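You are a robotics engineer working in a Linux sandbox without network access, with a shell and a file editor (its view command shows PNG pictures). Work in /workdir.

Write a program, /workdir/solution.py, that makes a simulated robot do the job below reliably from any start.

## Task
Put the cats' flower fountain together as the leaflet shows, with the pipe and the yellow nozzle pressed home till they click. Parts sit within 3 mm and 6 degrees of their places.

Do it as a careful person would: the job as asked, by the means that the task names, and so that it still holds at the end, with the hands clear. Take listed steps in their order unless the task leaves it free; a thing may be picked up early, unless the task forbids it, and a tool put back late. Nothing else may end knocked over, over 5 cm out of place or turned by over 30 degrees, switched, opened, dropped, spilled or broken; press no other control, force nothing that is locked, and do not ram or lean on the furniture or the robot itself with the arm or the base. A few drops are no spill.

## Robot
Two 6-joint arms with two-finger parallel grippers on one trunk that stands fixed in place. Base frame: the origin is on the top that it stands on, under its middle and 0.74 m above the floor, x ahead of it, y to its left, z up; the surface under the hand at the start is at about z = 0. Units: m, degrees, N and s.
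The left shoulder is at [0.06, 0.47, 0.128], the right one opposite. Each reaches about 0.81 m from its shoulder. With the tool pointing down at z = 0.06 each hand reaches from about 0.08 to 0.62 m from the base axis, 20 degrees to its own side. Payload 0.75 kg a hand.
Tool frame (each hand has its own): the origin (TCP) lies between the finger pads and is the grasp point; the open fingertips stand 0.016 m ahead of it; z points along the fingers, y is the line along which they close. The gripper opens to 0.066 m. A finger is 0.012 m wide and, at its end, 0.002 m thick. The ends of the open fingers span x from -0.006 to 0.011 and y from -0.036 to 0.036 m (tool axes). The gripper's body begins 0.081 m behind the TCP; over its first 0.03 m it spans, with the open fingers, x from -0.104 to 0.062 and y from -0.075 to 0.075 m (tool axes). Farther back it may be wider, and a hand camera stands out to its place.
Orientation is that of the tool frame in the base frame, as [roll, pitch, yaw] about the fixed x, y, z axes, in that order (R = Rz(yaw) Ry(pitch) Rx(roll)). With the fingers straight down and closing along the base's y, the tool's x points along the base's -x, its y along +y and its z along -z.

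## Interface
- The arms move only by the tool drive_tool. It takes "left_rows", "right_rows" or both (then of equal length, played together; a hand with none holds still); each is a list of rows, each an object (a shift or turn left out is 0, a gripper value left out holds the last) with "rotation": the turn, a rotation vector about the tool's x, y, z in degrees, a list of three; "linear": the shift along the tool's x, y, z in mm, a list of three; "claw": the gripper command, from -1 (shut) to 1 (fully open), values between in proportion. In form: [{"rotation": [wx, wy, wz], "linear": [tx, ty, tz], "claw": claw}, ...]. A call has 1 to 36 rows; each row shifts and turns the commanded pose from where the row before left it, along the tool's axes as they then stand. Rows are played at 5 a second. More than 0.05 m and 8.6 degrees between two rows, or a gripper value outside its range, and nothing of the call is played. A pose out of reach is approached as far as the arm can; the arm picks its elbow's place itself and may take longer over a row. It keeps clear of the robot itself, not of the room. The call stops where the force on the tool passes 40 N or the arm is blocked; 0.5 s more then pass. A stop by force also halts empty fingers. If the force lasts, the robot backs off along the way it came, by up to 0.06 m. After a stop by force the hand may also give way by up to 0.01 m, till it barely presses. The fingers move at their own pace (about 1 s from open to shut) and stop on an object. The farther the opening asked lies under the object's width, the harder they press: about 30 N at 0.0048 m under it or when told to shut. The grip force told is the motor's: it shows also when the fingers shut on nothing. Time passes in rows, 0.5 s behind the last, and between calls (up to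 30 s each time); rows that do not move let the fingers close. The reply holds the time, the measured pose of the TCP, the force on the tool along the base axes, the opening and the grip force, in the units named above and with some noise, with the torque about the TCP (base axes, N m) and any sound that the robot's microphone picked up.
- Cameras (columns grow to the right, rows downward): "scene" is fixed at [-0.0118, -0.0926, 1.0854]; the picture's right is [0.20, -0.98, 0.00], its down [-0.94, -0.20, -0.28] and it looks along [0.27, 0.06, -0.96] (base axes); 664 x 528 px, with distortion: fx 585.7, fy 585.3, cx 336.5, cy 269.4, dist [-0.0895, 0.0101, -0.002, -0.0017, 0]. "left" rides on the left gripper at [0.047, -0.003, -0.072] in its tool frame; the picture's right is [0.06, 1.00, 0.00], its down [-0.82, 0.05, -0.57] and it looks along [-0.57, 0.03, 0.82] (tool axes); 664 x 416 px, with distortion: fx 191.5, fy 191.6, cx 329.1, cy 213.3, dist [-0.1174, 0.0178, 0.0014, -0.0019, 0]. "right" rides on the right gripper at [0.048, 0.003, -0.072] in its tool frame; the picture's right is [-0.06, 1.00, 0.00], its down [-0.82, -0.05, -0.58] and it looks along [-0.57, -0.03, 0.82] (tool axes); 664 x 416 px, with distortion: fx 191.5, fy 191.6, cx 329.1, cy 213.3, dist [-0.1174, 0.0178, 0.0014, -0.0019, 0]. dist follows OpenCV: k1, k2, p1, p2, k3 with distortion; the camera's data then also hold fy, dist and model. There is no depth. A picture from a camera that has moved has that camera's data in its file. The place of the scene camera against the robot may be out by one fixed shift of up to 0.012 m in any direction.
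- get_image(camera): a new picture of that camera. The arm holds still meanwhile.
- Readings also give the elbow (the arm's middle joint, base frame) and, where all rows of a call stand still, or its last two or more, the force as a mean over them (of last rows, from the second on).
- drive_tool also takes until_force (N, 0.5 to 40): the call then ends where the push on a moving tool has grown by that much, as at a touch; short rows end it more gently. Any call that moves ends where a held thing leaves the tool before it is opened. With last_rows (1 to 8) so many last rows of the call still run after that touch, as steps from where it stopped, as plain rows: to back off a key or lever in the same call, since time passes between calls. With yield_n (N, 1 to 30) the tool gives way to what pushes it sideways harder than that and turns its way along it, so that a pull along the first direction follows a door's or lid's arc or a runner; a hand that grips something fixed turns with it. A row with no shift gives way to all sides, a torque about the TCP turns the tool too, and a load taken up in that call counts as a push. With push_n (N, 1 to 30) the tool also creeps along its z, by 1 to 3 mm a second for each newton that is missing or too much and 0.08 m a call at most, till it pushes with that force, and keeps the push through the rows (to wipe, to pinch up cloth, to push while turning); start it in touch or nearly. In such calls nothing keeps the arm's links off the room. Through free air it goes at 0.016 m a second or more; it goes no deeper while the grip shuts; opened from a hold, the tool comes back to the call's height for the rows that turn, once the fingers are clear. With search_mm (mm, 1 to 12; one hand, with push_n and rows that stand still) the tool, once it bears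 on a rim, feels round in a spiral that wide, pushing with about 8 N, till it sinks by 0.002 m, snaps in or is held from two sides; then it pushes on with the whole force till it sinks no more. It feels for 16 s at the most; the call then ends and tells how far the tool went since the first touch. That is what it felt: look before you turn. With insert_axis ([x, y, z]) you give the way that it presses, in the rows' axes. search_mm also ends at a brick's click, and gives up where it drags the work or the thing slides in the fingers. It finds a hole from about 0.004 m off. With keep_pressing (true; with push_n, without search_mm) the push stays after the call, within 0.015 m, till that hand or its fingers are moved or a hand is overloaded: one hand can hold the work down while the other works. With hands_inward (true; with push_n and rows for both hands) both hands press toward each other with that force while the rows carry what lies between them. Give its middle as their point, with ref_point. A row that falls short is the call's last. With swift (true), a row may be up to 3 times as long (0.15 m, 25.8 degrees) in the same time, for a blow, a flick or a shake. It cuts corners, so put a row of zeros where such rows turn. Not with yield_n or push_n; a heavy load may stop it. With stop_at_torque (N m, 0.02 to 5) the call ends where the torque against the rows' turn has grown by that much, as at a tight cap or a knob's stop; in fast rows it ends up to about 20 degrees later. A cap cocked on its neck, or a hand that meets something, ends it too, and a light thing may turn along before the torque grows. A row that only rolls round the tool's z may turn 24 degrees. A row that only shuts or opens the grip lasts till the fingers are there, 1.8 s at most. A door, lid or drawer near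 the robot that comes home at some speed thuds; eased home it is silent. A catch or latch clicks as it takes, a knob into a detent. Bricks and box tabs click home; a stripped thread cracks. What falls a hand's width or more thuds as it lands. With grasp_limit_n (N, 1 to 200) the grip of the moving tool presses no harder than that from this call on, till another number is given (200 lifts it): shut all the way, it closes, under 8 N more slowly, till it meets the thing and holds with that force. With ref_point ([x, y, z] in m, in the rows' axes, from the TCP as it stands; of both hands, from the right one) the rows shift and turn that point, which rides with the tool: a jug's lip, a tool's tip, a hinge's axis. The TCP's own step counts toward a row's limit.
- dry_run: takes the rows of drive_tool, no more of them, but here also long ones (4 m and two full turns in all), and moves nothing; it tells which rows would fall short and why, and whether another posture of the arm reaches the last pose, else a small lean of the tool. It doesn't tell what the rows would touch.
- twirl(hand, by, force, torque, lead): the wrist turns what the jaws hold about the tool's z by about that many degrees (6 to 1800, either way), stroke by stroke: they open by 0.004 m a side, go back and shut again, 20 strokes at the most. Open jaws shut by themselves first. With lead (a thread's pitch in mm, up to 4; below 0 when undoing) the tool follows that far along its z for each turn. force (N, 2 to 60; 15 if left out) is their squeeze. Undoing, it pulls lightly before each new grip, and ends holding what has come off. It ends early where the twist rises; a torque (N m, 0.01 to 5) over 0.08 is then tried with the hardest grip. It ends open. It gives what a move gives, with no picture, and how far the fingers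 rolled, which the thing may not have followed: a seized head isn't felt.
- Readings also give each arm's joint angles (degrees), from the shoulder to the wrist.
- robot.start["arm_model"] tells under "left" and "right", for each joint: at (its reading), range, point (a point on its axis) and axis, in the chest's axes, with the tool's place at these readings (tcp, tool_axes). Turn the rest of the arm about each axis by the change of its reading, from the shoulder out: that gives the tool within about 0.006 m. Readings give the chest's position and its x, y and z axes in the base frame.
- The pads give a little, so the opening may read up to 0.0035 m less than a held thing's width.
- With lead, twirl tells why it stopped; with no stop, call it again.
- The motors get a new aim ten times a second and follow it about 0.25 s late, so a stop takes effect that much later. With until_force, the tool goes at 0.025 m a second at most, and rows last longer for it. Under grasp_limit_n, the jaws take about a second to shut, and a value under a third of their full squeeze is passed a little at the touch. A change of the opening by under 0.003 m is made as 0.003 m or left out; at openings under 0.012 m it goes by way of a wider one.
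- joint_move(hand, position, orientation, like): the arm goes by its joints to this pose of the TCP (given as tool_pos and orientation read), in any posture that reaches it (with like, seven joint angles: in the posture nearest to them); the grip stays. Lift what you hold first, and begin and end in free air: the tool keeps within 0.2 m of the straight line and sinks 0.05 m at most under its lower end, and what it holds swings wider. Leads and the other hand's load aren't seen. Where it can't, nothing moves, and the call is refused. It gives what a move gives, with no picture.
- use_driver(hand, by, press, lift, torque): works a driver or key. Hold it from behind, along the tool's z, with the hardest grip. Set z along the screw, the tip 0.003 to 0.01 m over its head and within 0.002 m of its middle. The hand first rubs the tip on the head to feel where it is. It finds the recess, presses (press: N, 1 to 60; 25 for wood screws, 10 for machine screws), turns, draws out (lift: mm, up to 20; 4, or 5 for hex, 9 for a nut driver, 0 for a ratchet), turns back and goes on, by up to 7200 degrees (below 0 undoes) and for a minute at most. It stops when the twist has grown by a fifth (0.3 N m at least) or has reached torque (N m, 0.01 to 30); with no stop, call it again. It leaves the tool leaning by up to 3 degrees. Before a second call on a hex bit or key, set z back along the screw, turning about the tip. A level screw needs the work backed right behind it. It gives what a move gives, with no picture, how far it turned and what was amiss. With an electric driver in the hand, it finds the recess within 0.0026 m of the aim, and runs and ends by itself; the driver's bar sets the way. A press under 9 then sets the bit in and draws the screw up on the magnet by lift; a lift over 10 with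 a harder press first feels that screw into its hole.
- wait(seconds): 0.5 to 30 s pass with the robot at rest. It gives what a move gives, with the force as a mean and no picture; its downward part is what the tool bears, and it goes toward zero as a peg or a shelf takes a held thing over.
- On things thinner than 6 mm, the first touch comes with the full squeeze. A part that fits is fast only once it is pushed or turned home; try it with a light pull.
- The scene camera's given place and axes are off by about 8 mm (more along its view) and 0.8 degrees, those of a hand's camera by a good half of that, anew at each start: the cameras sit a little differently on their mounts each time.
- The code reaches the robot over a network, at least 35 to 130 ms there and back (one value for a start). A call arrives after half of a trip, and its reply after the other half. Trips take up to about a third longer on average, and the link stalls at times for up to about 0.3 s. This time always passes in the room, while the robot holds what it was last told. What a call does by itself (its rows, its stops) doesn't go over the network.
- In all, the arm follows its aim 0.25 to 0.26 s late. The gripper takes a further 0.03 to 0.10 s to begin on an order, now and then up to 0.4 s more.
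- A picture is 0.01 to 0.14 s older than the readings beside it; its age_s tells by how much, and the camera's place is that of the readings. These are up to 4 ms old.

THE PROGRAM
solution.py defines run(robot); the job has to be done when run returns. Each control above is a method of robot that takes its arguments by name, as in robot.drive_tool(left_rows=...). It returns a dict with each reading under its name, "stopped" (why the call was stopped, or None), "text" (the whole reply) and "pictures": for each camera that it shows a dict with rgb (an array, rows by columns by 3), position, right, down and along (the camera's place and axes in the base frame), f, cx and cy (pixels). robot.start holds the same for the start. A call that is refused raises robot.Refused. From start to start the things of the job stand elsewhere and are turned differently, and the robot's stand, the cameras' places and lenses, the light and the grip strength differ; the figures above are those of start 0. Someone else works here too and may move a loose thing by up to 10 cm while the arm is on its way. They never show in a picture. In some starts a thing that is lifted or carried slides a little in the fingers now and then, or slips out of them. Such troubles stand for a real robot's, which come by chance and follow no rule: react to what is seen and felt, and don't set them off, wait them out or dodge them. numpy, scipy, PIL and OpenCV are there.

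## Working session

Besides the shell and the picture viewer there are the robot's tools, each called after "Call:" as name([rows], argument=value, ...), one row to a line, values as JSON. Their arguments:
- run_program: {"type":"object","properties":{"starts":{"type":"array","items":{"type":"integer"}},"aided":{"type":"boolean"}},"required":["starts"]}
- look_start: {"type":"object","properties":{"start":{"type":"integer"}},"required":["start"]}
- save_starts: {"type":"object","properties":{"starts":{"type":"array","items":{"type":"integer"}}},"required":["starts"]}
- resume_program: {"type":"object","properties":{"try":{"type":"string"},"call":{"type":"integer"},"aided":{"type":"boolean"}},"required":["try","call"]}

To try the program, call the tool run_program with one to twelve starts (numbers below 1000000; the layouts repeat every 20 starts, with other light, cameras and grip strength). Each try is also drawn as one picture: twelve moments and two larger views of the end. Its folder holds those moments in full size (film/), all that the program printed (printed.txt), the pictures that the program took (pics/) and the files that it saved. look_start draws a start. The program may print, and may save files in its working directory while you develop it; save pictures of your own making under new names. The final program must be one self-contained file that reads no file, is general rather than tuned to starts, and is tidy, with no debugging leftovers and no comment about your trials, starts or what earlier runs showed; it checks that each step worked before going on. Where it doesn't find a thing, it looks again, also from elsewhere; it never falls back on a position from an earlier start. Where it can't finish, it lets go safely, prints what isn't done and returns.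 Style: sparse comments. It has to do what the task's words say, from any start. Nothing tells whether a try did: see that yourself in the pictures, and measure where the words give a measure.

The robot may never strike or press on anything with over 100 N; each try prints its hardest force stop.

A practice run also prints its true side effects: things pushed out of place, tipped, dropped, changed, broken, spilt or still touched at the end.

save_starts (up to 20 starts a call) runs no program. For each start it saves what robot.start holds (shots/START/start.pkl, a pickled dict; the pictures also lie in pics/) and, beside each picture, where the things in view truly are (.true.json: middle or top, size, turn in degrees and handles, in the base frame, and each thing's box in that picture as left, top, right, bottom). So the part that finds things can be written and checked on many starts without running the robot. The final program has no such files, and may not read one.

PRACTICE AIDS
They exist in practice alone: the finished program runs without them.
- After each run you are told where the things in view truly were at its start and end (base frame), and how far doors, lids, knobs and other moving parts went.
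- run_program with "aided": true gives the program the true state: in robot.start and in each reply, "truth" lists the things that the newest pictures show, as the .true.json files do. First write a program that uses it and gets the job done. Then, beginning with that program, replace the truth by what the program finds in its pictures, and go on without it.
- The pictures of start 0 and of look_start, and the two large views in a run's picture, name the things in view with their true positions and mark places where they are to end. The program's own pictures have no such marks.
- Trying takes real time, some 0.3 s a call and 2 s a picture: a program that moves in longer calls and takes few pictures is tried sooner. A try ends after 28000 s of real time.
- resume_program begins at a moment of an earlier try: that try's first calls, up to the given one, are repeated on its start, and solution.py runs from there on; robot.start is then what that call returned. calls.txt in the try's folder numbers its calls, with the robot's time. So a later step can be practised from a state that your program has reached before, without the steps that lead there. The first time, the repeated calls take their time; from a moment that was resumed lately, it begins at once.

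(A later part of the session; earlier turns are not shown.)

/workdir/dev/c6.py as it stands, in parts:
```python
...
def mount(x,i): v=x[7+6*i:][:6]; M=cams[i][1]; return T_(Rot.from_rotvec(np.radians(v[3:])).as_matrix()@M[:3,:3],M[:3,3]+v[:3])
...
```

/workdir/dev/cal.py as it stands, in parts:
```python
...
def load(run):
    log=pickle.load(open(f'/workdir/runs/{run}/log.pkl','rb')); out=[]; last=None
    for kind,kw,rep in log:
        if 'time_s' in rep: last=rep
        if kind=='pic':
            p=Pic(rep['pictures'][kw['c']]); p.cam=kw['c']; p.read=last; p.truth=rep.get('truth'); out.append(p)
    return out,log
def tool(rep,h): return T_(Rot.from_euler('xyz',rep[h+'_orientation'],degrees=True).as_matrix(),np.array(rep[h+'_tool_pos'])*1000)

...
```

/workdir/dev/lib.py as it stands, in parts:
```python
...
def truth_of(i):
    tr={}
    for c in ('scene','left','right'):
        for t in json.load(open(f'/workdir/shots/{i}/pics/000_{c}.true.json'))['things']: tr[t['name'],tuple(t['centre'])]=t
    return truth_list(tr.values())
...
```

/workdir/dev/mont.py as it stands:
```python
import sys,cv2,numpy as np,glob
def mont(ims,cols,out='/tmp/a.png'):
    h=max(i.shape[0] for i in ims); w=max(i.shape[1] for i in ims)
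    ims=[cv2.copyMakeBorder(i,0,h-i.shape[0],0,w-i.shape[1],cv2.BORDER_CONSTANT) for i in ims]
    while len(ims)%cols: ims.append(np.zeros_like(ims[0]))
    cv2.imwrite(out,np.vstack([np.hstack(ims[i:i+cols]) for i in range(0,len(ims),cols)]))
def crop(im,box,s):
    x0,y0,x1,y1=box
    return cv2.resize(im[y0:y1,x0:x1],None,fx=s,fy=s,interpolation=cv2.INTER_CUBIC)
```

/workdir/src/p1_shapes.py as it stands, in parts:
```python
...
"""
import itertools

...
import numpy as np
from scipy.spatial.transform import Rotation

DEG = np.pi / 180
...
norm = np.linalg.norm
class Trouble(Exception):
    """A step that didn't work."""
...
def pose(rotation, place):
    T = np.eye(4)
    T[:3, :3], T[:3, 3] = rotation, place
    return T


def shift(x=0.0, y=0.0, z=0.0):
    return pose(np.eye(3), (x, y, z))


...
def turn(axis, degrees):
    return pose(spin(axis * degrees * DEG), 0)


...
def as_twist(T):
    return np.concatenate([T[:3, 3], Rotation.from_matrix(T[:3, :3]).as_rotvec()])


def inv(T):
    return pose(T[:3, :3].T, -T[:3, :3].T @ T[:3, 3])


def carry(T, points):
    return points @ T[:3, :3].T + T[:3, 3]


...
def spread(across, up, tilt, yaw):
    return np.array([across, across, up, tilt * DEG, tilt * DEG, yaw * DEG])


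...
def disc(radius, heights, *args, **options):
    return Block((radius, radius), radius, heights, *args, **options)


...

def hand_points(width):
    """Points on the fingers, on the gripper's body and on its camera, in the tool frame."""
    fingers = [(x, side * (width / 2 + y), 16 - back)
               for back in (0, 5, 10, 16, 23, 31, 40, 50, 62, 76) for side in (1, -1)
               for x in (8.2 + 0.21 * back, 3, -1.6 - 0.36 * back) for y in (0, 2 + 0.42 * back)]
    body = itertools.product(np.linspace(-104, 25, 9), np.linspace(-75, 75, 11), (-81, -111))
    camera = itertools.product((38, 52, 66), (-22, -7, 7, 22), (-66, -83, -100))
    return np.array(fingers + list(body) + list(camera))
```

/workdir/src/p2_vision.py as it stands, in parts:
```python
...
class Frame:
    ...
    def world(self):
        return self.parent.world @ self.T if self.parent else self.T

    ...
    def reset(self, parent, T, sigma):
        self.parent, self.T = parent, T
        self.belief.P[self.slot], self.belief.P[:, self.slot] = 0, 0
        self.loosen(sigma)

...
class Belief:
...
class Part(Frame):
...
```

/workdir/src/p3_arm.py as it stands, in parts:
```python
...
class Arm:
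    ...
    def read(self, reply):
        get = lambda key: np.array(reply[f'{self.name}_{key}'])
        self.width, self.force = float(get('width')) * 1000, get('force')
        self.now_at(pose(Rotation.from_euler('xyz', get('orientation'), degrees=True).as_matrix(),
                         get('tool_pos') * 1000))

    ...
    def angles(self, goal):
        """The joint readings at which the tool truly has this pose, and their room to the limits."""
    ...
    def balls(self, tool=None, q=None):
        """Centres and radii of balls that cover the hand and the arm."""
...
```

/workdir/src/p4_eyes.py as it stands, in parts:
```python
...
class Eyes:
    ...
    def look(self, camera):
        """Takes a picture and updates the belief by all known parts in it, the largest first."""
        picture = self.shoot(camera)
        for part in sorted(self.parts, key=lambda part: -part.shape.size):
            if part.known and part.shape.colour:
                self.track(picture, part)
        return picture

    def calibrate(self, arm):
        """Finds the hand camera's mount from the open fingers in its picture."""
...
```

```bash
cd /workdir/dev && cat > t4.py <<'E'
from lib import *
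run=sys.argv[1]
log=pickle.load(open(f'/workdir/runs/{run}/log.pkl','rb'))
class Mock:
    def get_image(s,camera): return s.rep
r=Mock(); r.start=r.rep=log[0][2]; tl=truth_of(int(run.split('start')[1])%20)
Arm.DRIFT=spread(3,3,1,1)
b=Belief(); arms=[Arm(r,b,n,None) for n in('left','right')]; parts=[Part(b,n) for n,T in tl]
for p,(n,T) in zip(parts,tl): p.reset(None,T,spread(.4,.3,.05,.3)); p.known=True
e=Eyes(r,b,arms,parts)
for a in arms: e.calibrate(a)
k=0
for kind,kw,rep in log[1:]:
    if 'time_s' in rep:
        for a in arms: a.read(rep)
    if kind=='pic':
        r.rep=rep; cam={'scene':e.scene,'left':arms[0].camera,'right':arms[1].camera}[kw['c']]
        if cam.arm: cam.arm.tool.reset(cam.arm.joints,ONE,Arm.DRIFT)
        p=e.look(cam)
        if cam.arm and int(sys.argv[2])<=k<int(sys.argv[3]):
            D=cam.world@inv(p.pose); t=cam.arm.reading[:3,3]
            print(k,(cam.arm.joints.q/DEG).round(0).astype(int),'cam',cam.world[:3,3]-p.pose[:3,3],as_twist(D)[3:]/DEG,' '.join('%s:%.2f'%(pt.name[:3],f.quality) for pt,f in list(p.seen.items())[:5]))
        k+=1
E
OMP_NUM_THREADS=1 python t4.py 007_start10 13 41
```

```text
13 [ 30   1  99   0  79  29] cam [ 4.63 -0.05 -1.94] [ 3.92 -1.62 -1.08] bas:0.81 cov:0.91 pip:0.62 pum:0.63 flo:1.00
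14 [  30    2  100    0   79   29] cam [ 5.92 -1.14 -1.82] [ 4.22 -1.30 -1.24] bas:0.86 cov:0.95 pip:0.62 pum:0.62 flo:0.97
15 [  30    2  100    0   80   29] cam [ 6.49 -0.44 -1.91] [ 4.02 -1.20 -1.17] bas:0.73 cov:0.85 pip:0.74 pum:0.59 flo:1.00
16 [  30    2  100    0   80   29] cam [ 5.46 -0.09 -1.96] [ 3.96 -1.48 -1.12] bas:0.64 cov:0.94 pip:0.66 pum:0.61 flo:1.00
17 [  29    2  100    0   80   29] cam [ 4.93 -0.03 -1.96] [ 3.90 -1.53 -1.12] bas:0.77 cov:1.00 pip:0.72 pum:0.62 flo:1.00
18 [  29    2  100    0   80   29] cam [ 4.82  0.24 -2.05] [ 3.86 -1.59 -1.15] bas:0.78 cov:1.00 pip:0.70 pum:0.65 flo:1.00
19 [  29    2  100    0   79   29] cam [ 5.27  0.12 -1.90] [ 3.88 -1.52 -1.15] bas:0.74 cov:0.97 pip:0.65 pum:0.65 flo:1.00
20 [  64   47   27    0  106   63] cam [ 3.77 -4.29 -7.60] [ 3.54 -3.11  0.52] bas:0.67 cov:1.00 hol:0.86 fil:0.90 pip:0.67
21 [ 64  49  25  -1 107  19] cam [ 1.12 -8.20 -2.96] [ 3.09 -2.82  0.71] bas:0.67 cov:0.81 hol:0.74 noz:0.83
22 [ 64  49  25  -1 107 -26] cam [-2.31 -8.71  0.73] [ 3.32 -2.32  0.85] bas:0.67 hol:0.86 fil:0.90 fil:0.83
23 [ 64  49  24  -1 108 -71] cam [-4.05 -6.31  0.29] [ 3.62 -2.00  0.70] bas:0.59 fil:0.80 fil:0.76 flo:0.96
24 [  64   48   26   -1  107 -116] cam [-3.18 -1.50 -1.60] [ 3.82 -1.83  0.68] bas:0.65 cov:0.99 hol:0.91 fil:0.65 pum:0.69
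25 [ 64  49  25  -1 107 -27] cam [-1.98 -8.60  0.25] [ 3.33 -2.28  0.76] bas:0.68 hol:0.86 fil:0.89 fil:0.83
26 [  64   49   25    0  107   63] cam [ 3.71 -4.26 -6.12] [ 3.16 -3.28  0.65] bas:0.66 cov:1.00 hol:0.81 fil:0.91 pip:0.68
27 [  64   49   26    0  107  108] cam [ 3.25  0.88 -6.03] [ 3.19 -3.36  0.51] bas:0.70 noz:0.83
28 [  64   49   27    0  106  153] cam [ 2.97  1.16 -5.36] [ 4.02 -2.64  0.61] bas:0.58 cov:0.62 pum:0.58 flo:0.86 spo:0.67
29 [  64   49   26    0  106   64] cam [ 3.98 -4.17 -5.96] [ 3.20 -3.31  0.61] bas:0.63 cov:1.00 hol:0.87 fil:0.92 pip:0.64
30 [  65   45   34    0  102   65] cam [ 5.48 -5.60  1.82] [ 1.66 -3.98  0.32] bas:0.58 hol:0.82 fil:0.96 fil:1.00 pip:0.73
31 [  65   43   35    0  103   65] cam [ 4.42 -4.04 -5.73] [ 3.16 -3.38  0.29] bas:0.57 hol:0.85 fil:0.95 fil:1.00 pip:0.76
32 [  65   43   35    0  102   65] cam [ 4.79 -4.04 -5.77] [ 3.16 -3.29  0.26] bas:0.60 hol:0.85 fil:0.94 fil:1.00 pip:0.71
33 [ 65  40  43   0  98  65] cam [ 5.75 -4.65 -2.47] [ 2.53 -3.57  0.01] bas:0.63 hol:0.86 fil:0.95 pip:0.75 pum:0.84
34 [ 65  39  44   0  98  65] cam [ 5.07 -3.71 -5.56] [ 3.21 -3.37 -0.06] bas:0.65 hol:0.88 fil:0.91 pip:0.74 pum:0.80
35 [ 65  38  46   0  98  65] cam [ 5.29 -3.79 -5.69] [ 3.20 -3.37 -0.09] bas:0.66 hol:0.85 fil:0.93 pip:0.75 pum:0.79
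36 [ 41  -9 116  22  59 -58] cam [ 1.33 -1.21 -0.93] [ 3.24 -0.67 -2.01] bas:0.75 cov:0.96 fil:0.56 pip:0.75 flo:1.00
37 [ 26  -2 103   1  78  25] cam [ 3.71 -6.93  1.13] [ 1.22  0.96  3.31] bas:0.67 hol:0.91 fil:0.81 fil:0.79
38 [ 26  -2 103   1  78 -19] cam [ 6.51 -3.94  0.52] [ 1.08  1.20  3.35] hol:0.89 fil:0.78
39 [ 26  -2 103   1  78 -64] cam [11.57 -6.29  5.90] [ 0.44  1.40  3.68] bas:0.73 fil:0.61
40 [  26   -2  103    1   78 -109] cam [ 0.35  2.60  0.01] [ 0.84  0.56  3.53] bas:0.80 hol:0.92 fil:0.87 fil:0.96
```

```bash
cd /workdir/src && cat > p5_plan.py <<'E'


# ---------------------------------------------------------------- planning

DOWN = turn(Y, 180)
PAD = np.array([2.5, 0, 8])
ROUND = range(0, 360, 15)

# Height of the grip on the part, its width by the hand's yaw, and the squeeze in N.
GRIPS = {
    'pump': (22, {0: 34, 90: 40, 180: 34, 270: 40}, 200),
    'sponge': (22, {0: 34, 180: 34}, 8),
    'pipe': (82, dict.fromkeys(ROUND, 12), 200),
    'holder': (21, dict.fromkeys(ROUND, 27), 200),
    'filter': (19.5, {90: 13, 270: 13, 0: 27, 180: 27}, 200),
    'cover': (22, dict.fromkeys(ROUND, 38), 200),
    'flower': (15, dict.fromkeys(range(0, 360, 60), 50), 200),
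    'nozzle': (12, dict.fromkeys(ROUND, 21.6), 200),
}
FIXTURES = [disc(50, (0, 400)), *[disc(r, (0, h), at=(60, y)) for y in (470, -470) for r, h in ((100, 40), (65, 200))]]


class Grasp:
    def __init__(self, part, yaw, lean):
        height, widths, self.squeeze = GRIPS[part.name]
        self.yaw, self.lean, self.width = yaw, lean, widths[yaw]
        self.opening = min(66, self.width + 14)
        self.T = shift(z=height) @ turn(Z, yaw) @ turn(Y, -lean) @ DOWN @ shift(*-PAD)


class Planner:
    def __init__(self, arms, parts):
        self.arms, self.parts = arms, parts

    def others(self, part):
        return [other for other in self.parts if other.known and other is not part]

    def clearance(self, points, part):
        gaps = [block.distance(points).min() for block in FIXTURES] + [points[:, 2].min() + 2]
        for other in self.others(part):
            local = carry(inv(other.world), points)
            near = local[norm(local - other.shape.middle, axis=1) < other.shape.size + 15]
            if len(near):
                gaps.append(other.shape.distance(near).min())
        return min(gaps)

    def ceiling(self, part):
        """The height above which a load passes over everything."""
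        return max([carry(other.world, other.shape.hull)[:, 2].max() for other in self.others(part)] + [85]) + 18

    def above(self, part, place):
        return shift(z=max(25, self.ceiling(part) - carry(place, part.shape.hull)[:, 2].min())) @ place

    def cost(self, arm, part, grasp, place):
        """How awkward it is to hold the part at this place and above it."""
        room = min(arm.angles(T @ grasp.T)[1] for T in (place, self.above(part, place)))
        if room < 3:
            return np.inf
        gap = self.clearance(carry(place @ grasp.T, hand_points(grasp.opening)), part)
        if gap < 1.5:
            return np.inf
        twist = abs(arm.angles(place @ grasp.T)[0][[3, 5]]) / DEG
        return max(0, 30 - room) ** 2 / 60 + max(0, 10 - gap) ** 2 / 10 + twist @ (0.02, 0.005) + abs(grasp.lean) / 25

    def grasps(self, part):
        grasps = [Grasp(part, yaw, lean) for yaw in GRIPS[part.name][1] for lean in (-10, 0, 10, 20, 30, 38, 45)]
        return [g for g in grasps if part.shape.distance(carry(g.T, hand_points(g.opening))).min() > 0.5]

    def plan(self, part, seat):
        """An arm, a grasp and where to take the part: to its seat, or to where the other arm gets it."""
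        grasps, period = self.grasps(part), part.shape.period or 15
        picks, puts = ({(arm, g): self.cost(arm, part, g, place) for arm in self.arms for g in grasps}
                       for place in (part.world, seat))
        best = (np.inf, None, None, None)
        for (arm, g), cost in picks.items():
            for h in grasps:
                if h.lean == g.lean and (h.yaw - g.yaw) % period == 0 and cost + puts[arm, h] < best[0]:
                    best = (cost + puts[arm, h], arm, g, seat @ turn(Z, h.yaw - g.yaw))
        first, second = min(picks, key=picks.get), min(puts, key=puts.get)
        detour = picks[first] + puts[second] + 8
        if detour < best[0] and part.name != 'pipe':
            for x, y, yaw in itertools.product(range(150, 300, 30), range(-200, 201, 40), range(0, 360, 30)):
                place = shift(x, y) @ turn(Z, yaw)
                if self.clearance(carry(place, part.shape.hull) + 3 * Z, part) < 4.9:
                    continue
                cost = detour + self.cost(first[0], part, first[1], place)
                if cost < best[0]:
                    cost += self.cost(second[0], part, second[1], place)
                if cost < best[0]:
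                    best = (cost, *first, place)
        if best[1] is None:
            raise Trouble(f'no hand can take the {part.name} to its place')
        self.last = best[0]
        return best[1:]

    def apart(self, arm, tool, busy):
        """The gap between an arm with its tool at this pose and some balls."""
        centres, radii = arm.balls(tool, arm.angles(tool)[0])
        return (cdist(centres, busy[0]) - radii[:, None] - busy[1]).min()

    def lookout(self, arm, target, busy):
        """A pose from which the idle hand sees the target without being in the way."""
        bearing = np.arctan2(*(target - arm.joints.shoulder)[1::-1]) / DEG
        best = (np.inf, None)
        for aside, pitch, distance in itertools.product(range(-45, 46, 15), (50, 60), (210, 240, 280, 330)):
            view = shift(*target) @ turn(Z, bearing + aside) @ turn(Y, -pitch) @ shift(z=distance)
            tool = view @ turn(Y, 14) @ DOWN @ shift(*-arm.mount[:3, 3])
            cost = distance / 20 + abs(aside) / 15 + abs(pitch - 55) / 10
            if (cost < best[0] and arm.angles(tool)[1] > 8 and self.apart(arm, tool, busy) > 30
                    and self.clearance(carry(tool, hand_points(66)), None) > 30):
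                best = (cost, tool)
        return best[1]
E
sed -i 's/^from scipy.spatial.transform import Rotation/from scipy.spatial.distance import cdist\nfrom scipy.spatial.transform import Rotation/; s/^import itertools/import functools\nimport itertools/; s/^def hand_points(width):/@functools.lru_cache\ndef hand_points(width):/' p1_shapes.py
cd ../dev && cat > t5.py <<'E'
from lib import *
class Mock: pass
SE=dict(sponge=(47,0,3),pump=(8,0,3),pipe=(0,0,33),holder=(0,0,55),cover=(0,0,78),flower=(0,0,106),nozzle=(0,0,124))
for i in map(int,sys.argv[1:]):
    r=Mock(); r.start=pickle.load(open(f'../shots/{i}/start.pkl','rb')); tl=truth_of(i); t0=time.time()
    b=Belief(); arms=[Arm(r,b,n,None) for n in('left','right')]; parts=[Part(b,n) for n,T in tl]
    for p,(n,T) in zip(parts,tl): p.T=T; p.known=True
    pl=Planner(arms,parts); B=[p for p in parts if p.name=='basin'][0].T; out=[]; sx=56.5
    for n in 'pump sponge pipe holder filter cover flower nozzle'.split():
        for p in [p for p in parts if p.name==n]:
            seat=B@shift(*SE.get(n,(sx,0,59))); sx*=-1 if n=='filter' else 1; s=n[:3]+':'
            for k in range(2):
                try: a,g,T=pl.plan(p,seat)
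                except Trouble: s+='FAIL'; p.T=seat; break
                s+='%s%d(%.0f)'%(a.name[0].upper(),g.lean,pl.last); p.T=T
                if T[2,3]>1: break
                s+='@%d,%d>'%(T[0,3],T[1,3])
            out.append(s)
    print(i,*out,'%.0fs'%(time.time()-t0))
E
export OMP_NUM_THREADS=1; (python t5.py $(seq 0 9) > /tmp/o1 & python t5.py $(seq 10 19) > /tmp/o2; wait; cat /tmp/o1 /tmp/o2)
```

```text
0 pum:L20(7) spo:L10(3) pip:L30(3) hol:R10(1) fil:R10(1) fil:R10(2) cov:L30(4) flo:R38(6) noz:L30(8) 15s
1 pum:L0(5) spo:L10(6) pip:L10(2) hol:R0(0) fil:R0(0) fil:R10(1) cov:L10(1) flo:L10(2) noz:L10(5) 16s
2 pum:L0(9)@180,0>R0(0) spo:L0(10)@180,40>R10(1) pip:L30(4) hol:R0(1) fil:R10(2) fil:R0(0) cov:L30(4) flo:L20(5) noz:L20(7) 22s
3 pum:L-10(4) spo:L30(7) pip:L20(2) hol:R0(0) fil:R10(2) fil:R0(0) cov:L20(3) flo:L20(3) noz:L20(7) 16s
4 pum:L0(9)@180,0>R0(0) spo:L20(6) pip:L38(5) hol:R0(0) fil:R0(0) fil:R0(0) cov:L38(5) flo:R20(6) noz:L30(9) 18s
5 pum:L10(6) spo:L10(2) pip:L20(2) hol:R0(0) fil:R10(2) fil:R0(0) cov:L20(3) flo:L20(3) noz:L20(6) 16s
6 pum:L0(0) spo:L0(1) pip:L0(0) hol:R20(2) fil:R10(1) fil:R38(9) cov:L0(0) flo:L0(0) noz:L0(3) 17s
7 pum:L0(1) spo:L0(1) pip:L0(0) hol:R20(3) fil:R10(2) fil:R0(9)@180,0>L0(0) cov:L0(0) flo:L0(0) noz:L0(3) 18s
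8 pum:L0(10)@180,40>R10(2) spo:L0(12)@210,80>R20(3) pip:L20(3) hol:R10(1) fil:R20(4) fil:R0(0) cov:L20(3) flo:L20(3) noz:L20(7) 23s
9 pum:L-10(9) spo:L-10(9) pip:L20(2) hol:R0(0) fil:R10(2) fil:R0(0) cov:L20(3) flo:L20(3) noz:L10(7) 19s
10 pum:L-10(2) spo:L0(0) pip:L20(2) hol:R0(0) fil:R10(4) fil:R0(0) cov:L10(2) flo:L10(2) noz:L10(5) 16s
11 pum:L0(9)@180,0>R0(1) spo:L0(9)@270,0>R0(0) pip:L45(6) hol:R0(0) fil:R0(1) fil:R0(0) cov:L45(7) flo:R30(4) noz:L45(10) 22s
12 pum:L20(3) spo:L30(7) pip:L20(2) hol:R0(0) fil:R0(0) fil:R10(1) cov:L20(3) flo:L20(3) noz:L10(6) 16s
13 pum:L0(8)@150,0>R0(0) spo:L20(8) pip:L30(4) hol:R0(0) fil:R0(0) fil:R-10(2) cov:L30(4) flo:L20(5) noz:L30(8) 18s
14 pum:L0(9)@150,0>R0(0) spo:L0(9)@150,0>R0(0) pip:L38(4) hol:R10(1) fil:R0(0) fil:R20(3) cov:L38(5) flo:R38(6) noz:L38(9) 21s
15 pum:L0(9)@240,0>R0(1) spo:L0(9)@240,0>R0(0) pip:R38(5) hol:R0(0) fil:R10(2) fil:R0(0) cov:L38(5) flo:R20(3) noz:L38(9) 22s
16 pum:L20(7) spo:L0(9)@150,0>R0(0) pip:L20(2) hol:R0(1) fil:R0(0) fil:R20(3) cov:L20(3) flo:L20(3) noz:L20(7) 19s
17 pum:L0(10)@240,0>R10(2) spo:L20(8) pip:L30(4) hol:R10(2) fil:R10(2) fil:R20(4) cov:L30(4) flo:L30(7) noz:L30(8) 20s
18 pum:L0(9)@240,0>R0(1) spo:L0(9)@240,0>R0(1) pip:L38(5) hol:R0(0) fil:R0(0) fil:R0(0) cov:L38(5) flo:R20(3) noz:L38(9) 22s
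19 pum:L20(10) spo:L0(10) pip:L20(2) hol:R0(0) fil:R10(2) fil:R0(0) cov:L10(2) flo:L10(3) noz:L10(5) 20s
```

```bash
cd /workdir; wc -l src/* dev/*; cat src/p1_shapes.py
```

```text
   278 src/p1_shapes.py
   224 src/p2_vision.py
   214 src/p3_arm.py
   185 src/p4_eyes.py
   112 src/p5_plan.py
     9 dev/NOTES.md
     5 dev/T4.pkl
     8 dev/T4b.pkl
    53 dev/base0.py
    14 dev/c1.py
    28 dev/c2.py
    28 dev/c3.py
    20 dev/c4.py
    32 dev/c5.py
    36 dev/c6.py
    31 dev/c7.py
    17 dev/c8.py
    13 dev/c9.py
   248 dev/cal.py
   137 dev/cams_007_start1.pkl
   123 dev/cams_007_start10.pkl
    25 dev/e1.py
    43 dev/e2.py
    17 dev/e3.py
    42 dev/e4.py
    23 dev/e5.py
    19 dev/kin.py
    22 dev/lib.py
     9 dev/mont.py
    23 dev/par.pkl
    46 dev/par2.pkl
    13 dev/plot.py
    24 dev/t1.py
    47 dev/t2.py
    11 dev/t3.py
    23 dev/t4.py
    19 dev/t5.py
  2221 total
"""Puts the flower fountain together: pump, sponge, pipe, holder, filters, cover, flower, nozzle.

Lengths are in mm. One Kalman filter holds the arms' errors, the cameras' mounts and the parts'
poses; it is fed by fitting the parts' edges in the pictures.
"""
import functools
import itertools

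import cv2
import numpy as np
from scipy.spatial.distance import cdist
from scipy.spatial.transform import Rotation

DEG = np.pi / 180
X, Y, Z = np.eye(3)
ONE = np.eye(4)
norm = np.linalg.norm


class Trouble(Exception):
    """A step that didn't work."""


# ---------------------------------------------------------------- geometry

def pose(rotation, place):
    T = np.eye(4)
    T[:3, :3], T[:3, 3] = rotation, place
    return T


def shift(x=0.0, y=0.0, z=0.0):
    return pose(np.eye(3), (x, y, z))


def spin(vector):
    return cv2.Rodrigues(np.array(vector, float))[0]


def turn(axis, degrees):
    return pose(spin(axis * degrees * DEG), 0)


def as_pose(twist):
    return pose(spin(twist[3:]), twist[:3])


def as_poses(twists):
    T = np.tile(ONE, (len(twists), 1, 1))
    T[:, :3, :3], T[:, :3, 3] = Rotation.from_rotvec(twists[:, 3:]).as_matrix(), twists[:, :3]
    return T


def as_twist(T):
    return np.concatenate([T[:3, 3], Rotation.from_matrix(T[:3, :3]).as_rotvec()])


def inv(T):
    return pose(T[:3, :3].T, -T[:3, :3].T @ T[:3, 3])


def carry(T, points):
    return points @ T[:3, :3].T + T[:3, 3]


def skew(v):
    return np.array([[0, -v[2], v[1]], [v[2], 0, -v[0]], [-v[1], v[0], 0]])


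def adjoint(T):
    A = np.zeros((6, 6))
    A[:3, :3] = A[3:, 3:] = T[:3, :3]
    A[:3, 3:] = skew(T[:3, 3]) @ T[:3, :3]
    return A


def wrap(angle, period=360):
    return (angle + period / 2) % period - period / 2


def yaw_of(T):
    return np.arctan2(T[1, 0] - T[0, 1], T[0, 0] + T[1, 1]) / DEG


def tilt_of(T):
    return np.arccos(np.clip(T[2, 2], -1, 1)) / DEG


def level(T):
    return shift(*T[:3, 3]) @ turn(Z, yaw_of(T))


def angle_about(axis, a, b):
    return np.arctan2(axis @ skew(a) @ b, a @ b - (axis @ a) * (axis @ b))


def spread(across, up, tilt, yaw):
    return np.array([across, across, up, tilt * DEG, tilt * DEG, yaw * DEG])


# ---------------------------------------------------------------- shapes

# Log colour as (red - green, blue - green, green), and how far each may stray.
COLOURS = {
    'blue': ((-0.20, 0.11, 5.2), (0.14, 0.14, 1.0)),
    'green': ((-0.30, -0.72, 5.4), (0.22, 0.35, 1.0)),
    'teal': ((-0.50, 0.02, 5.3), (0.24, 0.20, 1.0)),
    'orange': ((0.50, -0.55, 5.1), (0.17, 0.25, 1.0)),
    'yellow': ((0.06, -1.00, 5.5), (0.20, 0.40, 1.0)),
    'grey': ((0.00, -0.02, 5.4), (0.14, 0.17, 0.9)),
    'white': ((0.02, -0.05, 5.6), (0.16, 0.18, 0.5)),
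    'slate': ((0.00, 0.00, 4.15), (0.13, 0.16, 0.7)),
}
KEYS = list(COLOURS) + ['dark', 'light', 'any']


class Block:
    """An upright prism with rounded corners, hollow if it has a wall.

    Its edges, by letter: t top outline against what lies behind, c crease of the top, b bottom
    outline, v sides, o whole top outline, f and n its far and near half. The key tells what lies
    inside them.
    """

    def __init__(self, half, radius, heights, edges='', key='any', at=(0, 0), wall=0, solid=True, trust=1):
        self.half, self.radius, self.heights, self.trust = np.array(half, float), radius, heights, trust
        self.kinds, self.key, self.at, self.wall, self.solid = edges, key, np.array(at, float), wall, solid
        angles = np.arange(24) * 15 * DEG
        sides = np.column_stack([np.cos(angles), np.sin(angles), np.zeros(24)])
        self.normals = np.vstack([sides, Z, -Z])
        reach = sides[:, :2] @ self.at + abs(sides[:, :2]) @ (self.half - radius) + radius
        self.offsets = np.concatenate([reach, [heights[1], -heights[0]]])

    def outline(self, pitch):
        """Points round the block and their outward normals, anticlockwise."""
        points, normals = [], []
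        core = self.half - self.radius
        corners = [core * s for s in ((1, 1), (-1, 1), (-1, -1), (1, -1))]
        for k, corner in enumerate(corners):
            count = max(3, round(self.radius * np.pi / 2 / pitch)) if self.radius else 0
            for angle in (k + (np.arange(count) + 0.5) / max(count, 1)) * np.pi / 2:
                normals.append([np.cos(angle), np.sin(angle), 0])
                points.append(corner + self.radius * np.array(normals[-1][:2]))
            side = corners[(k + 1) % 4] - corner
            count = round(norm(side) / pitch)
            for t in 0.04 + 0.92 * (np.arange(count) + 0.5) / max(count, 1):
                normals.append([(0, 1, 0), (-1, 0, 0), (0, -1, 0), (1, 0, 0)][k])
                points.append(corner + t * side + self.radius * np.array(normals[-1][:2]))
        return np.column_stack([np.array(points) + self.at, np.zeros(len(points))]), np.array(normals, float)

    def edges(self, pitch):
        """Rows of point, tangent, two directions from which it shows, key and trust."""
        low, high = self.heights
        key, plain = KEYS.index(self.key), KEYS.index('any')
        rows = []
        for p, n in zip(*self.outline(pitch)):
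            t, top, foot = skew(Z) @ n, p + high * Z, p + low * Z
            cases = {'t': [(top, t, Z, -n, key), (top, -t, n, -Z, key)], 'c': [(top, t, Z, n, plain)],
                     'b': [(foot, t, n, Z, key), (foot, -t, -Z, -n, key)], 'o': [(top, t, Z, Z, key)],
                     'f': [(top, t, Z, -n, key)], 'n': [(top, t, Z, n, key)], 'v': []}
            rows += [case for kind in self.kinds for case in cases[kind]]
        if 'v' in self.kinds:
            step = 20 if self.radius else 90
            count = max(3, round((high - low) / pitch))
            for angle in np.arange(step / 2, 360, step):
                a, n, b = (turn(Z, angle + k * step / 2)[:3, 0] for k in (-1, 0, 1))
                p = np.append(self.at + np.sign(n[:2].round(6)) * (self.half - self.radius), 0) + self.radius * n
                for z in low + (high - low) * (np.arange(count) + 0.5) / count:
                    rows += [(p + z * Z, Z, a, -b, key), (p + z * Z, -Z, b, -a, key)]
        return np.array([np.hstack([*row, self.trust]) for row in rows]).reshape(-1, 14)

    def hides(self, points, eye):
        toward = (eye - points) @ self.normals.T
        toward[abs(toward) < 1e-9] = 1e-9
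        room = self.offsets - 0.5 - points @ self.normals.T

        def span(room):
            t = room / toward
            return np.where(toward < 0, t, 0).max(1).clip(0), np.where(toward > 0, t, 1).min(1)

        enter, leave = span(room)
        if not self.wall:
            return enter < leave
        first, last = span(room + np.concatenate([np.full(24, 1 - self.wall), [1e3, 0]]))
        return (enter < leave) & ((first > enter + 1e-6) | (last < leave - 1e-6))

    def distance(self, points):
        d = abs(points[:, :2] - self.at) - (self.half - self.radius)
        flat = norm(d.clip(0), axis=1) + d.max(1).clip(None, 0) - self.radius
        if self.wall:
            flat = np.maximum(flat, -flat - self.wall)
        tall = np.maximum(points[:, 2] - self.heights[1], self.heights[0] - points[:, 2])
        return np.hypot(flat.clip(0), tall.clip(0)) + np.maximum(flat, tall).clip(None, 0)


def disc(radius, heights, *args, **options):
    return Block((radius, radius), radius, heights, *args, **options)


def hole(radius, height, at=(0, 0)):
    return disc(radius, (height, height), 'o', 'dark', at=at, solid=False)


def fence(x, half, height):
    return [Block(np.add(half, grow), 0, (height, height), edges, key, at=(x, 0), solid=False, trust=0.4)
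            for grow, edges, key in ((0, 'f', 'dark'), (2.2, 'n', 'light'))]


class Shape:
    def __init__(self, blocks, colour, anchor, period, pitch=2.5, keep=None):
        """`anchor`: height and size of a patch of its colour; `period`: the turn that leaves it alike."""
        self.colour, self.anchor, self.period = colour, anchor, period
        self.solids = [block for block in blocks if block.solid]
        self.blocks, self.pitch = blocks, pitch
        edges = np.vstack([block.edges(pitch) for block in blocks])
        self.edges = edges if keep is None else edges[keep(edges)]
        self.hull = np.vstack([block.outline(10)[0] + z * Z for block in self.solids for z in block.heights])
        self.height = self.hull[:, 2].max()
        self.middle = self.height / 2 * Z
        self.size = norm(self.hull - self.middle, axis=1).max()

    def hides(self, points, eye):
        return np.any([block.hides(points, eye) for block in self.solids], axis=0)

    def distance(self, points):
        return np.min([block.distance(points) for block in self.solids], axis=0)


SHAPES = {
    'basin': Shape([Block((100, 80), 15.3, (0, 85), 'tcv', 'blue', wall=3), Block((97, 77), 12.3, (85, 85), 'f', 'dark', solid=False),
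                    *fence(8, (21.2, 18.2), 13.2), *fence(46.8, (12.1, 18.2), 13.2)], 'blue', (45, 70), 360, 4),
    'cover': Shape([Block((100, 80), 16.3, (7, 10.2), 't', 'green'), disc(19, (10, 28), 'c'), hole(7, 28),
                    Block((95, 75), 12, (0, 7)),
                    *[Block((1.9, 11), 0, (10.2, 10.2), 'o', 'dark', at=at, solid=False)
                      for at in itertools.product((-78.2, 78.2), (-36.1, 0, 36.1))]], 'green', (10, 70), 180, 4),
    'holder': Shape([Block((93.5, 73.5), 13, (0, 3.9), 'tb', 'grey'), disc(13.6, (4, 27), 'c'), hole(7, 27),
                     *fence(-56.5, (29.2, 61.2), 9), *fence(56.5, (29.2, 61.2), 9)], 'grey', (4, 65), 180, 5),
    'filter': Shape([Block((28, 60), 0, (0, 8.5), 'tb', 'white'),
                     Block((6.5, 13.5), 0, (8.5, 23.5), 'tbcv', 'teal')], 'teal', (20, 7), 180, 3),
    'pump': Shape([Block((20, 17), 0, (0, 30), 'tcv', 'slate'), disc(10, (30, 41), 'o', 'light', at=(-8, 0)),
                   hole(6.5, 41, (-8, 0))], 'slate', (22, 14), 360),
    'sponge': Shape([Block((11, 17), 0, (0, 30), 'tbcv', 'orange')], 'orange', (20, 10), 180),
    'flower': Shape([*[disc(9.5, (13, 17), 't', 'white', at=turn(Z, a)[:2, 0] * 18.6) for a in range(0, 360, 60)],
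                     disc(10, (0, 18)), hole(6.6, 18)], 'white', (17, 22), 60,
                    keep=lambda edges: abs(np.hypot(edges[:, 0], edges[:, 1]) - 13) > 5.5),
    'nozzle': Shape([disc(10.8, (0, 14), 'tbv', 'yellow'), disc(6, (14, 18))], 'yellow', (10, 7), 0, 2),
    'pipe': Shape([disc(6.1, (0, 98), 'tbv', 'grey'), hole(3.9, 98)], 'grey', (65, 5), 0),
    'tray': Shape([Block((145, 145), 0, (0, 25), wall=5),
                   Block((145, 145), 0, (15, 15), 'o', 'dark', solid=False),
                   Block((140, 140), 0, (15, 15), 'o', 'light', solid=False)], None, (0, 0), 90, 10),
}


def finger_lines(width, side):
    """The end of a finger, its inner edge and its outer edge, each by two points in the tool frame."""
    lines = np.array([[(8.2, 0, 16), (-1.6, 0, 16)], [(-1.6, 0, 16), (-21.85, 5.7, -40)],
                      [(19.7, 25.7, -40), (8.2, 2, 16)]])
    return (lines + width / 2 * Y) * (1, side, 1)


def finger_edges(width):
    rows = []
    for side in (1, -1):
        for (a, b), span in zip(finger_lines(width, side), ((0.2, 0.8, 5), (0.08, 0.7, 14), (0.55, 0.95, 14))):
            rows += [np.hstack([a + t * (b - a), side * (b - a) / norm(b - a), -Z, -Z, KEYS.index('dark'), 1])
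                     for t in np.linspace(*span)]
    return np.array(rows)


@functools.lru_cache
def hand_points(width):
    """Points on the fingers, on the gripper's body and on its camera, in the tool frame."""
    fingers = [(x, side * (width / 2 + y), 16 - back)
               for back in (0, 5, 10, 16, 23, 31, 40, 50, 62, 76) for side in (1, -1)
               for x in (8.2 + 0.21 * back, 3, -1.6 - 0.36 * back) for y in (0, 2 + 0.42 * back)]
    body = itertools.product(np.linspace(-104, 25, 9), np.linspace(-75, 75, 11), (-81, -111))
    camera = itertools.product((38, 52, 66), (-22, -7, 7, 22), (-66, -83, -100))
    return np.array(fingers + list(body) + list(camera))
```

```bash
cd /workdir; cat src/p2_vision.py
```

```text
# ---------------------------------------------------------------- pictures

def sample(image, uv, mode=cv2.INTER_LINEAR):
    uv = uv.astype(np.float32)
    return cv2.remap(image, uv[..., 0], uv[..., 1], mode, borderMode=cv2.BORDER_REPLICATE)


def likeness(rgb, key):
    """How much each colour is the key's, so that it falls across an edge from inside to outside."""
    log = np.log(rgb.clip(0) + 10)
    green = log[..., 1]
    if KEYS[key] in ('dark', 'light'):
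        return green * (-1.6 if KEYS[key] == 'dark' else 1.6)
    mean, stray = COLOURS[KEYS[key]]
    parts = (log[..., 0] - green, log[..., 2] - green, green)
    return np.exp(-0.5 * sum(((part - m) / s) ** 2 for part, m, s in zip(parts, mean, stray)))


class Picture:
    def __init__(self, shot):
        self.rgb = cv2.GaussianBlur(shot['rgb'].astype(np.float32), (0, 0), 0.6)
        self.focal, self.centre = np.array([shot['f'], shot['fy']]), np.array([shot['cx'], shot['cy']])
        self.lens = np.array(shot['dist'], float)
        axes = np.column_stack([shot['right'], shot['down'], shot['along']])
        self.pose = pose(Rotation.from_matrix(axes).as_matrix(), np.array(shot['position']) * 1000)
        self.clear = np.zeros(self.rgb.shape[:2], np.uint8)
        self.clear[3:-3, 3:-3] = 1
        self.cache = {}

    def project(self, points):
        depth = np.maximum(points[..., 2], 1)
        x, y = (points[..., 0] / depth).clip(-2.6, 2.6), (points[..., 1] / depth).clip(-2.6, 2.6)
        k1, k2, p1, p2, k3 = self.lens.tolist()
        r = x * x + y * y
        gain = 1 + r * (k1 + r * (k2 + r * k3))
        u = x * gain + 2 * p1 * x * y + p2 * (r + 2 * x * x)
        v = y * gain + 2 * p2 * x * y + p1 * (r + 2 * y * y)
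        return np.stack([u, v], -1) * self.focal + self.centre

    def rays(self, uv):
        flat = cv2.undistortPointsIter(((uv - self.centre) / self.focal)[:, None], np.eye(3), self.lens,
                                       None, None, (cv2.TERM_CRITERIA_COUNT, 40, 0))
        return np.column_stack([flat[:, 0], np.ones(len(uv))])

    def mask_fingers(self, tool, width):
        rows, columns = self.clear.shape
        for side in (1, -1):
            end, inner, outer = finger_lines(width, side)
            uv = self.project(carry(tool, np.array([outer.mean(0), end[0], end[1], inner[1]])))
            border = columns if uv[0, 0] > uv[1, 0] else 0
            corners = np.vstack([uv, [uv[3, 0], rows], [border, rows], [border, uv[0, 1] - 4]]).astype(np.int32)
            cv2.fillPoly(self.clear, [corners], 0)
            cv2.polylines(self.clear, [corners], True, 0, 7)

    def shows(self, points):
        uv = self.project(points).round().astype(int).clip(0, np.array(self.clear.shape[::-1]) - 1)
        return (self.clear[uv[..., 1], uv[..., 0]] > 0) & (points[..., 2] > 15)

    def trace(self, points, tangents):
        """Edge points in the picture, and their outward normals there."""
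        uv = self.project(points)
        along = self.project(points + 0.2 * tangents) - uv
        return uv, along[..., ::-1] * (-1, 1) / np.sqrt((along ** 2).sum(-1, keepdims=True) + 1e-12)

    def likeness(self, key):
        if key not in self.cache:
            self.cache[key] = likeness(self.rgb, key)
        return self.cache[key]

    def slope(self, key, blur):
        if (key, blur) not in self.cache:
            soft = cv2.GaussianBlur(self.likeness(key), (0, 0), blur)
            scale = -2.5 * np.hypot(blur, 1) / 8
            self.cache[key, blur] = cv2.merge([cv2.Sobel(soft, -1, k, 1 - k, scale=scale) for k in (1, 0)])
        return self.cache[key, blur]

    def scores(self, edges, poses, blur):
        """For each pose of a shape before the camera: how well its edges meet the picture's."""
        R, t = poses[:, :3, :3].astype(np.float32), poses[:, None, :3, 3].astype(np.float32)
        edges = edges.astype(np.float32)
        points, tangents = edges[:, 0:3] @ R.transpose(0, 2, 1) + t, edges[:, 3:6] @ R.transpose(0, 2, 1)
        eye = -(t @ R)[:, 0]
        facing = np.all([eye @ edges[:, k:k + 3].T > (edges[:, k:k + 3] * edges[:, :3]).sum(1) for k in (6, 9)], 0)
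        uv, normals = self.trace(points, tangents)
        fall = np.zeros(facing.shape)
        for key in np.unique(edges[:, 12]):
            some = edges[:, 12] == key
            fall[:, some] = (sample(self.slope(int(key), blur), uv[:, some]) * normals[:, some]).sum(-1)
        return (fall.clip(-0.2, 0.45) * (facing & self.shows(points))).sum(1) / (facing.sum(1) + 3)

    def find_edges(self, uv, normals, keys, reach):
        """How far along each normal the picture's edge lies, and how much that counts."""
        steps = np.arange(-reach - 2, reach + 2.1, 0.5)
        line = uv[:, None] + steps[None, :, None] * normals[:, None]
        aside = (normals[:, ::-1] * (1, -1))[:, None]
        rgb = sum(sample(self.rgb, line + k * aside, cv2.INTER_CUBIC) for k in (-1, 0, 1)) / 3
        slope = norm(rgb[:, 5:-3] - rgb[:, 3:-5], axis=2)
        gate = np.ones_like(slope)
        for key in set(keys.astype(int)) - {KEYS.index('any')}:
            like = likeness(rgb[keys == key], key)
            gate[keys == key] = ((like[:, 1:-7] - like[:, 7:-1]) / 0.2).clip(0, 1)
        steps = steps[4:-4]
        peak = np.zeros_like(slope)
        peak[:, 1:-1] = (slope[:, 1:-1] >= slope[:, 2:]) & (slope[:, 1:-1] > np.maximum(slope[:, :-2], 4))
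        merit = peak * np.sqrt(slope) * gate * np.exp(-(steps / reach) ** 2)
        i, j = np.arange(len(uv)), merit.argmax(1).clip(1, len(steps) - 2)
        a, b, c = slope[i, j - 1], slope[i, j], slope[i, j + 1]
        offset = steps[j] + 0.25 * (a - c) / np.minimum(a - 2 * b + c, -1e-6)
        return offset.clip(-reach, reach), peak[i, j] * gate[i, j] * np.minimum(1, b / 12)


class Fit:
    """A shape's pose before a camera, refined from `start` by its edges under a Gaussian prior."""

    def __init__(self, picture, visible, start, expected, covariance):
        self.pose, self.quality, self.count = start, 0.0, 0
        prior = np.linalg.inv(covariance)
        for reach in (4, 3, 2, 2):
            edges = visible(self.pose)
            if len(edges) < 12:
                return
            uv, normals = picture.trace(carry(self.pose, edges[:, :3]), edges[:, 3:6] @ self.pose[:3, :3].T)
            offset, weight = picture.find_edges(uv, normals, edges[:, 12], reach)
            found = uv + offset[:, None] * normals
            # Points closer together than a few pixels don't err independently.
            share = min(1.0, 2 * np.pi * np.sqrt(uv.var(0).sum()) / (2.5 * len(uv)))
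            for _ in range(2):
                points = carry(self.pose, edges[:, :3])
                here = picture.project(points)
                miss = ((found - here) * normals).sum(1)
                pull = np.column_stack([((picture.project(points + 0.01 * axis) - here) * normals).sum(1) * 100
                                        for axis in self.pose[:3, :3].T])
                J = np.column_stack([pull, np.cross(edges[:, :3], pull)])
                w = share * (weight * edges[:, 13]) ** 2 / (1 + (miss / (0.2 * reach)) ** 2) / 0.4 ** 2
                # Blur moves all edges of one kind outward or inward a little.
                kinds = edges[:, 12:13] == np.unique(edges[:, 12])
                blurred = (kinds.T * w) / (kinds.T @ w + 1 / 0.25 ** 2)[:, None]
                weighted = (J - kinds @ (blurred @ J)).T * w
                self.information, force = weighted @ J, weighted @ miss
                error = as_twist(inv(expected) @ self.pose)
                change = np.linalg.solve(self.information + prior, force - prior @ error)
                self.pose = self.pose @ as_pose(change)
                self.force = force - self.information @ change
        self.edges, self.met = edges, (abs(miss) < 0.8) & (weight > 0.3)
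        self.quality, self.count, self.miss = np.average(self.met, weights=edges[:, 13]), len(edges), miss
        self.surprise = np.sqrt(error @ prior @ error)


# ---------------------------------------------------------------- estimation

class Frame:
    """A pose against a parent frame, with six places in the filter for its error."""

    def __init__(self, belief, parent, T, sigma):
        self.belief, self.parent, self.T = belief, parent, T
        self.slot = belief.add(self, sigma)

    def locate(self):
        """The pose in the world, and the twist that each error of the filter gives it."""
        W, J = self.parent.locate() if self.parent else (ONE, np.zeros((6, len(self.belief.P))))
        W = W @ self.T
        J[:, self.slot] += adjoint(W)
        return W, J

    @property
    def world(self):
        return self.parent.world @ self.T if self.parent else self.T

    def against(self, other):
        (W, J), (V, K) = self.locate(), other.locate() if other else (ONE, 0)
        return inv(V) @ W, adjoint(inv(W)) @ (J - K)

    def correct(self, change):
        self.T = self.T @ as_pose(change)

    def loosen(self, sigma):
        self.belief.P[self.slot, self.slot] += np.diag(np.square(sigma))

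    def reset(self, parent, T, sigma):
        self.parent, self.T = parent, T
        self.belief.P[self.slot], self.belief.P[:, self.slot] = 0, 0
        self.loosen(sigma)

    def attach(self, parent):
        T, H = self.against(parent)
        A = np.eye(len(self.belief.P))
        A[self.slot] = H
        self.parent, self.T, self.belief.P = parent, T, A @ self.belief.P @ A.T


class Belief:
    def __init__(self):
        self.P, self.frames = np.zeros((0, 0)), []

    def add(self, frame, sigma):
        count = len(self.P)
        self.P = np.pad(self.P, (0, len(sigma)))
        self.P[count:, count:] = np.diag(np.square(sigma))
        self.frames.append(frame)
        return slice(count, len(self.P))

    def expect(self, frame, camera):
        T, H = frame.against(camera)
        return T, H @ self.P @ H.T

    def fuse(self, frame, camera, measured, information, force, floor):
        done = np.zeros(len(self.P))
        for _ in range(3):
            T, H = frame.against(camera)
            gain = self.P @ H.T @ np.linalg.inv(information @ (H @ self.P @ H.T + floor) + np.eye(6))
            change = gain @ (force - information @ (as_twist(inv(measured) @ T) - H @ done)) - done
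            done += change
            for each in self.frames:
                each.correct(change[each.slot])
        self.P = self.P - gain @ information @ H @ self.P
        self.P = (self.P + self.P.T) / 2


class Part(Frame):
    def __init__(self, belief, name):
        super().__init__(belief, None, ONE, np.zeros(6))
        self.name, self.shape, self.known = name, SHAPES[name], False
```

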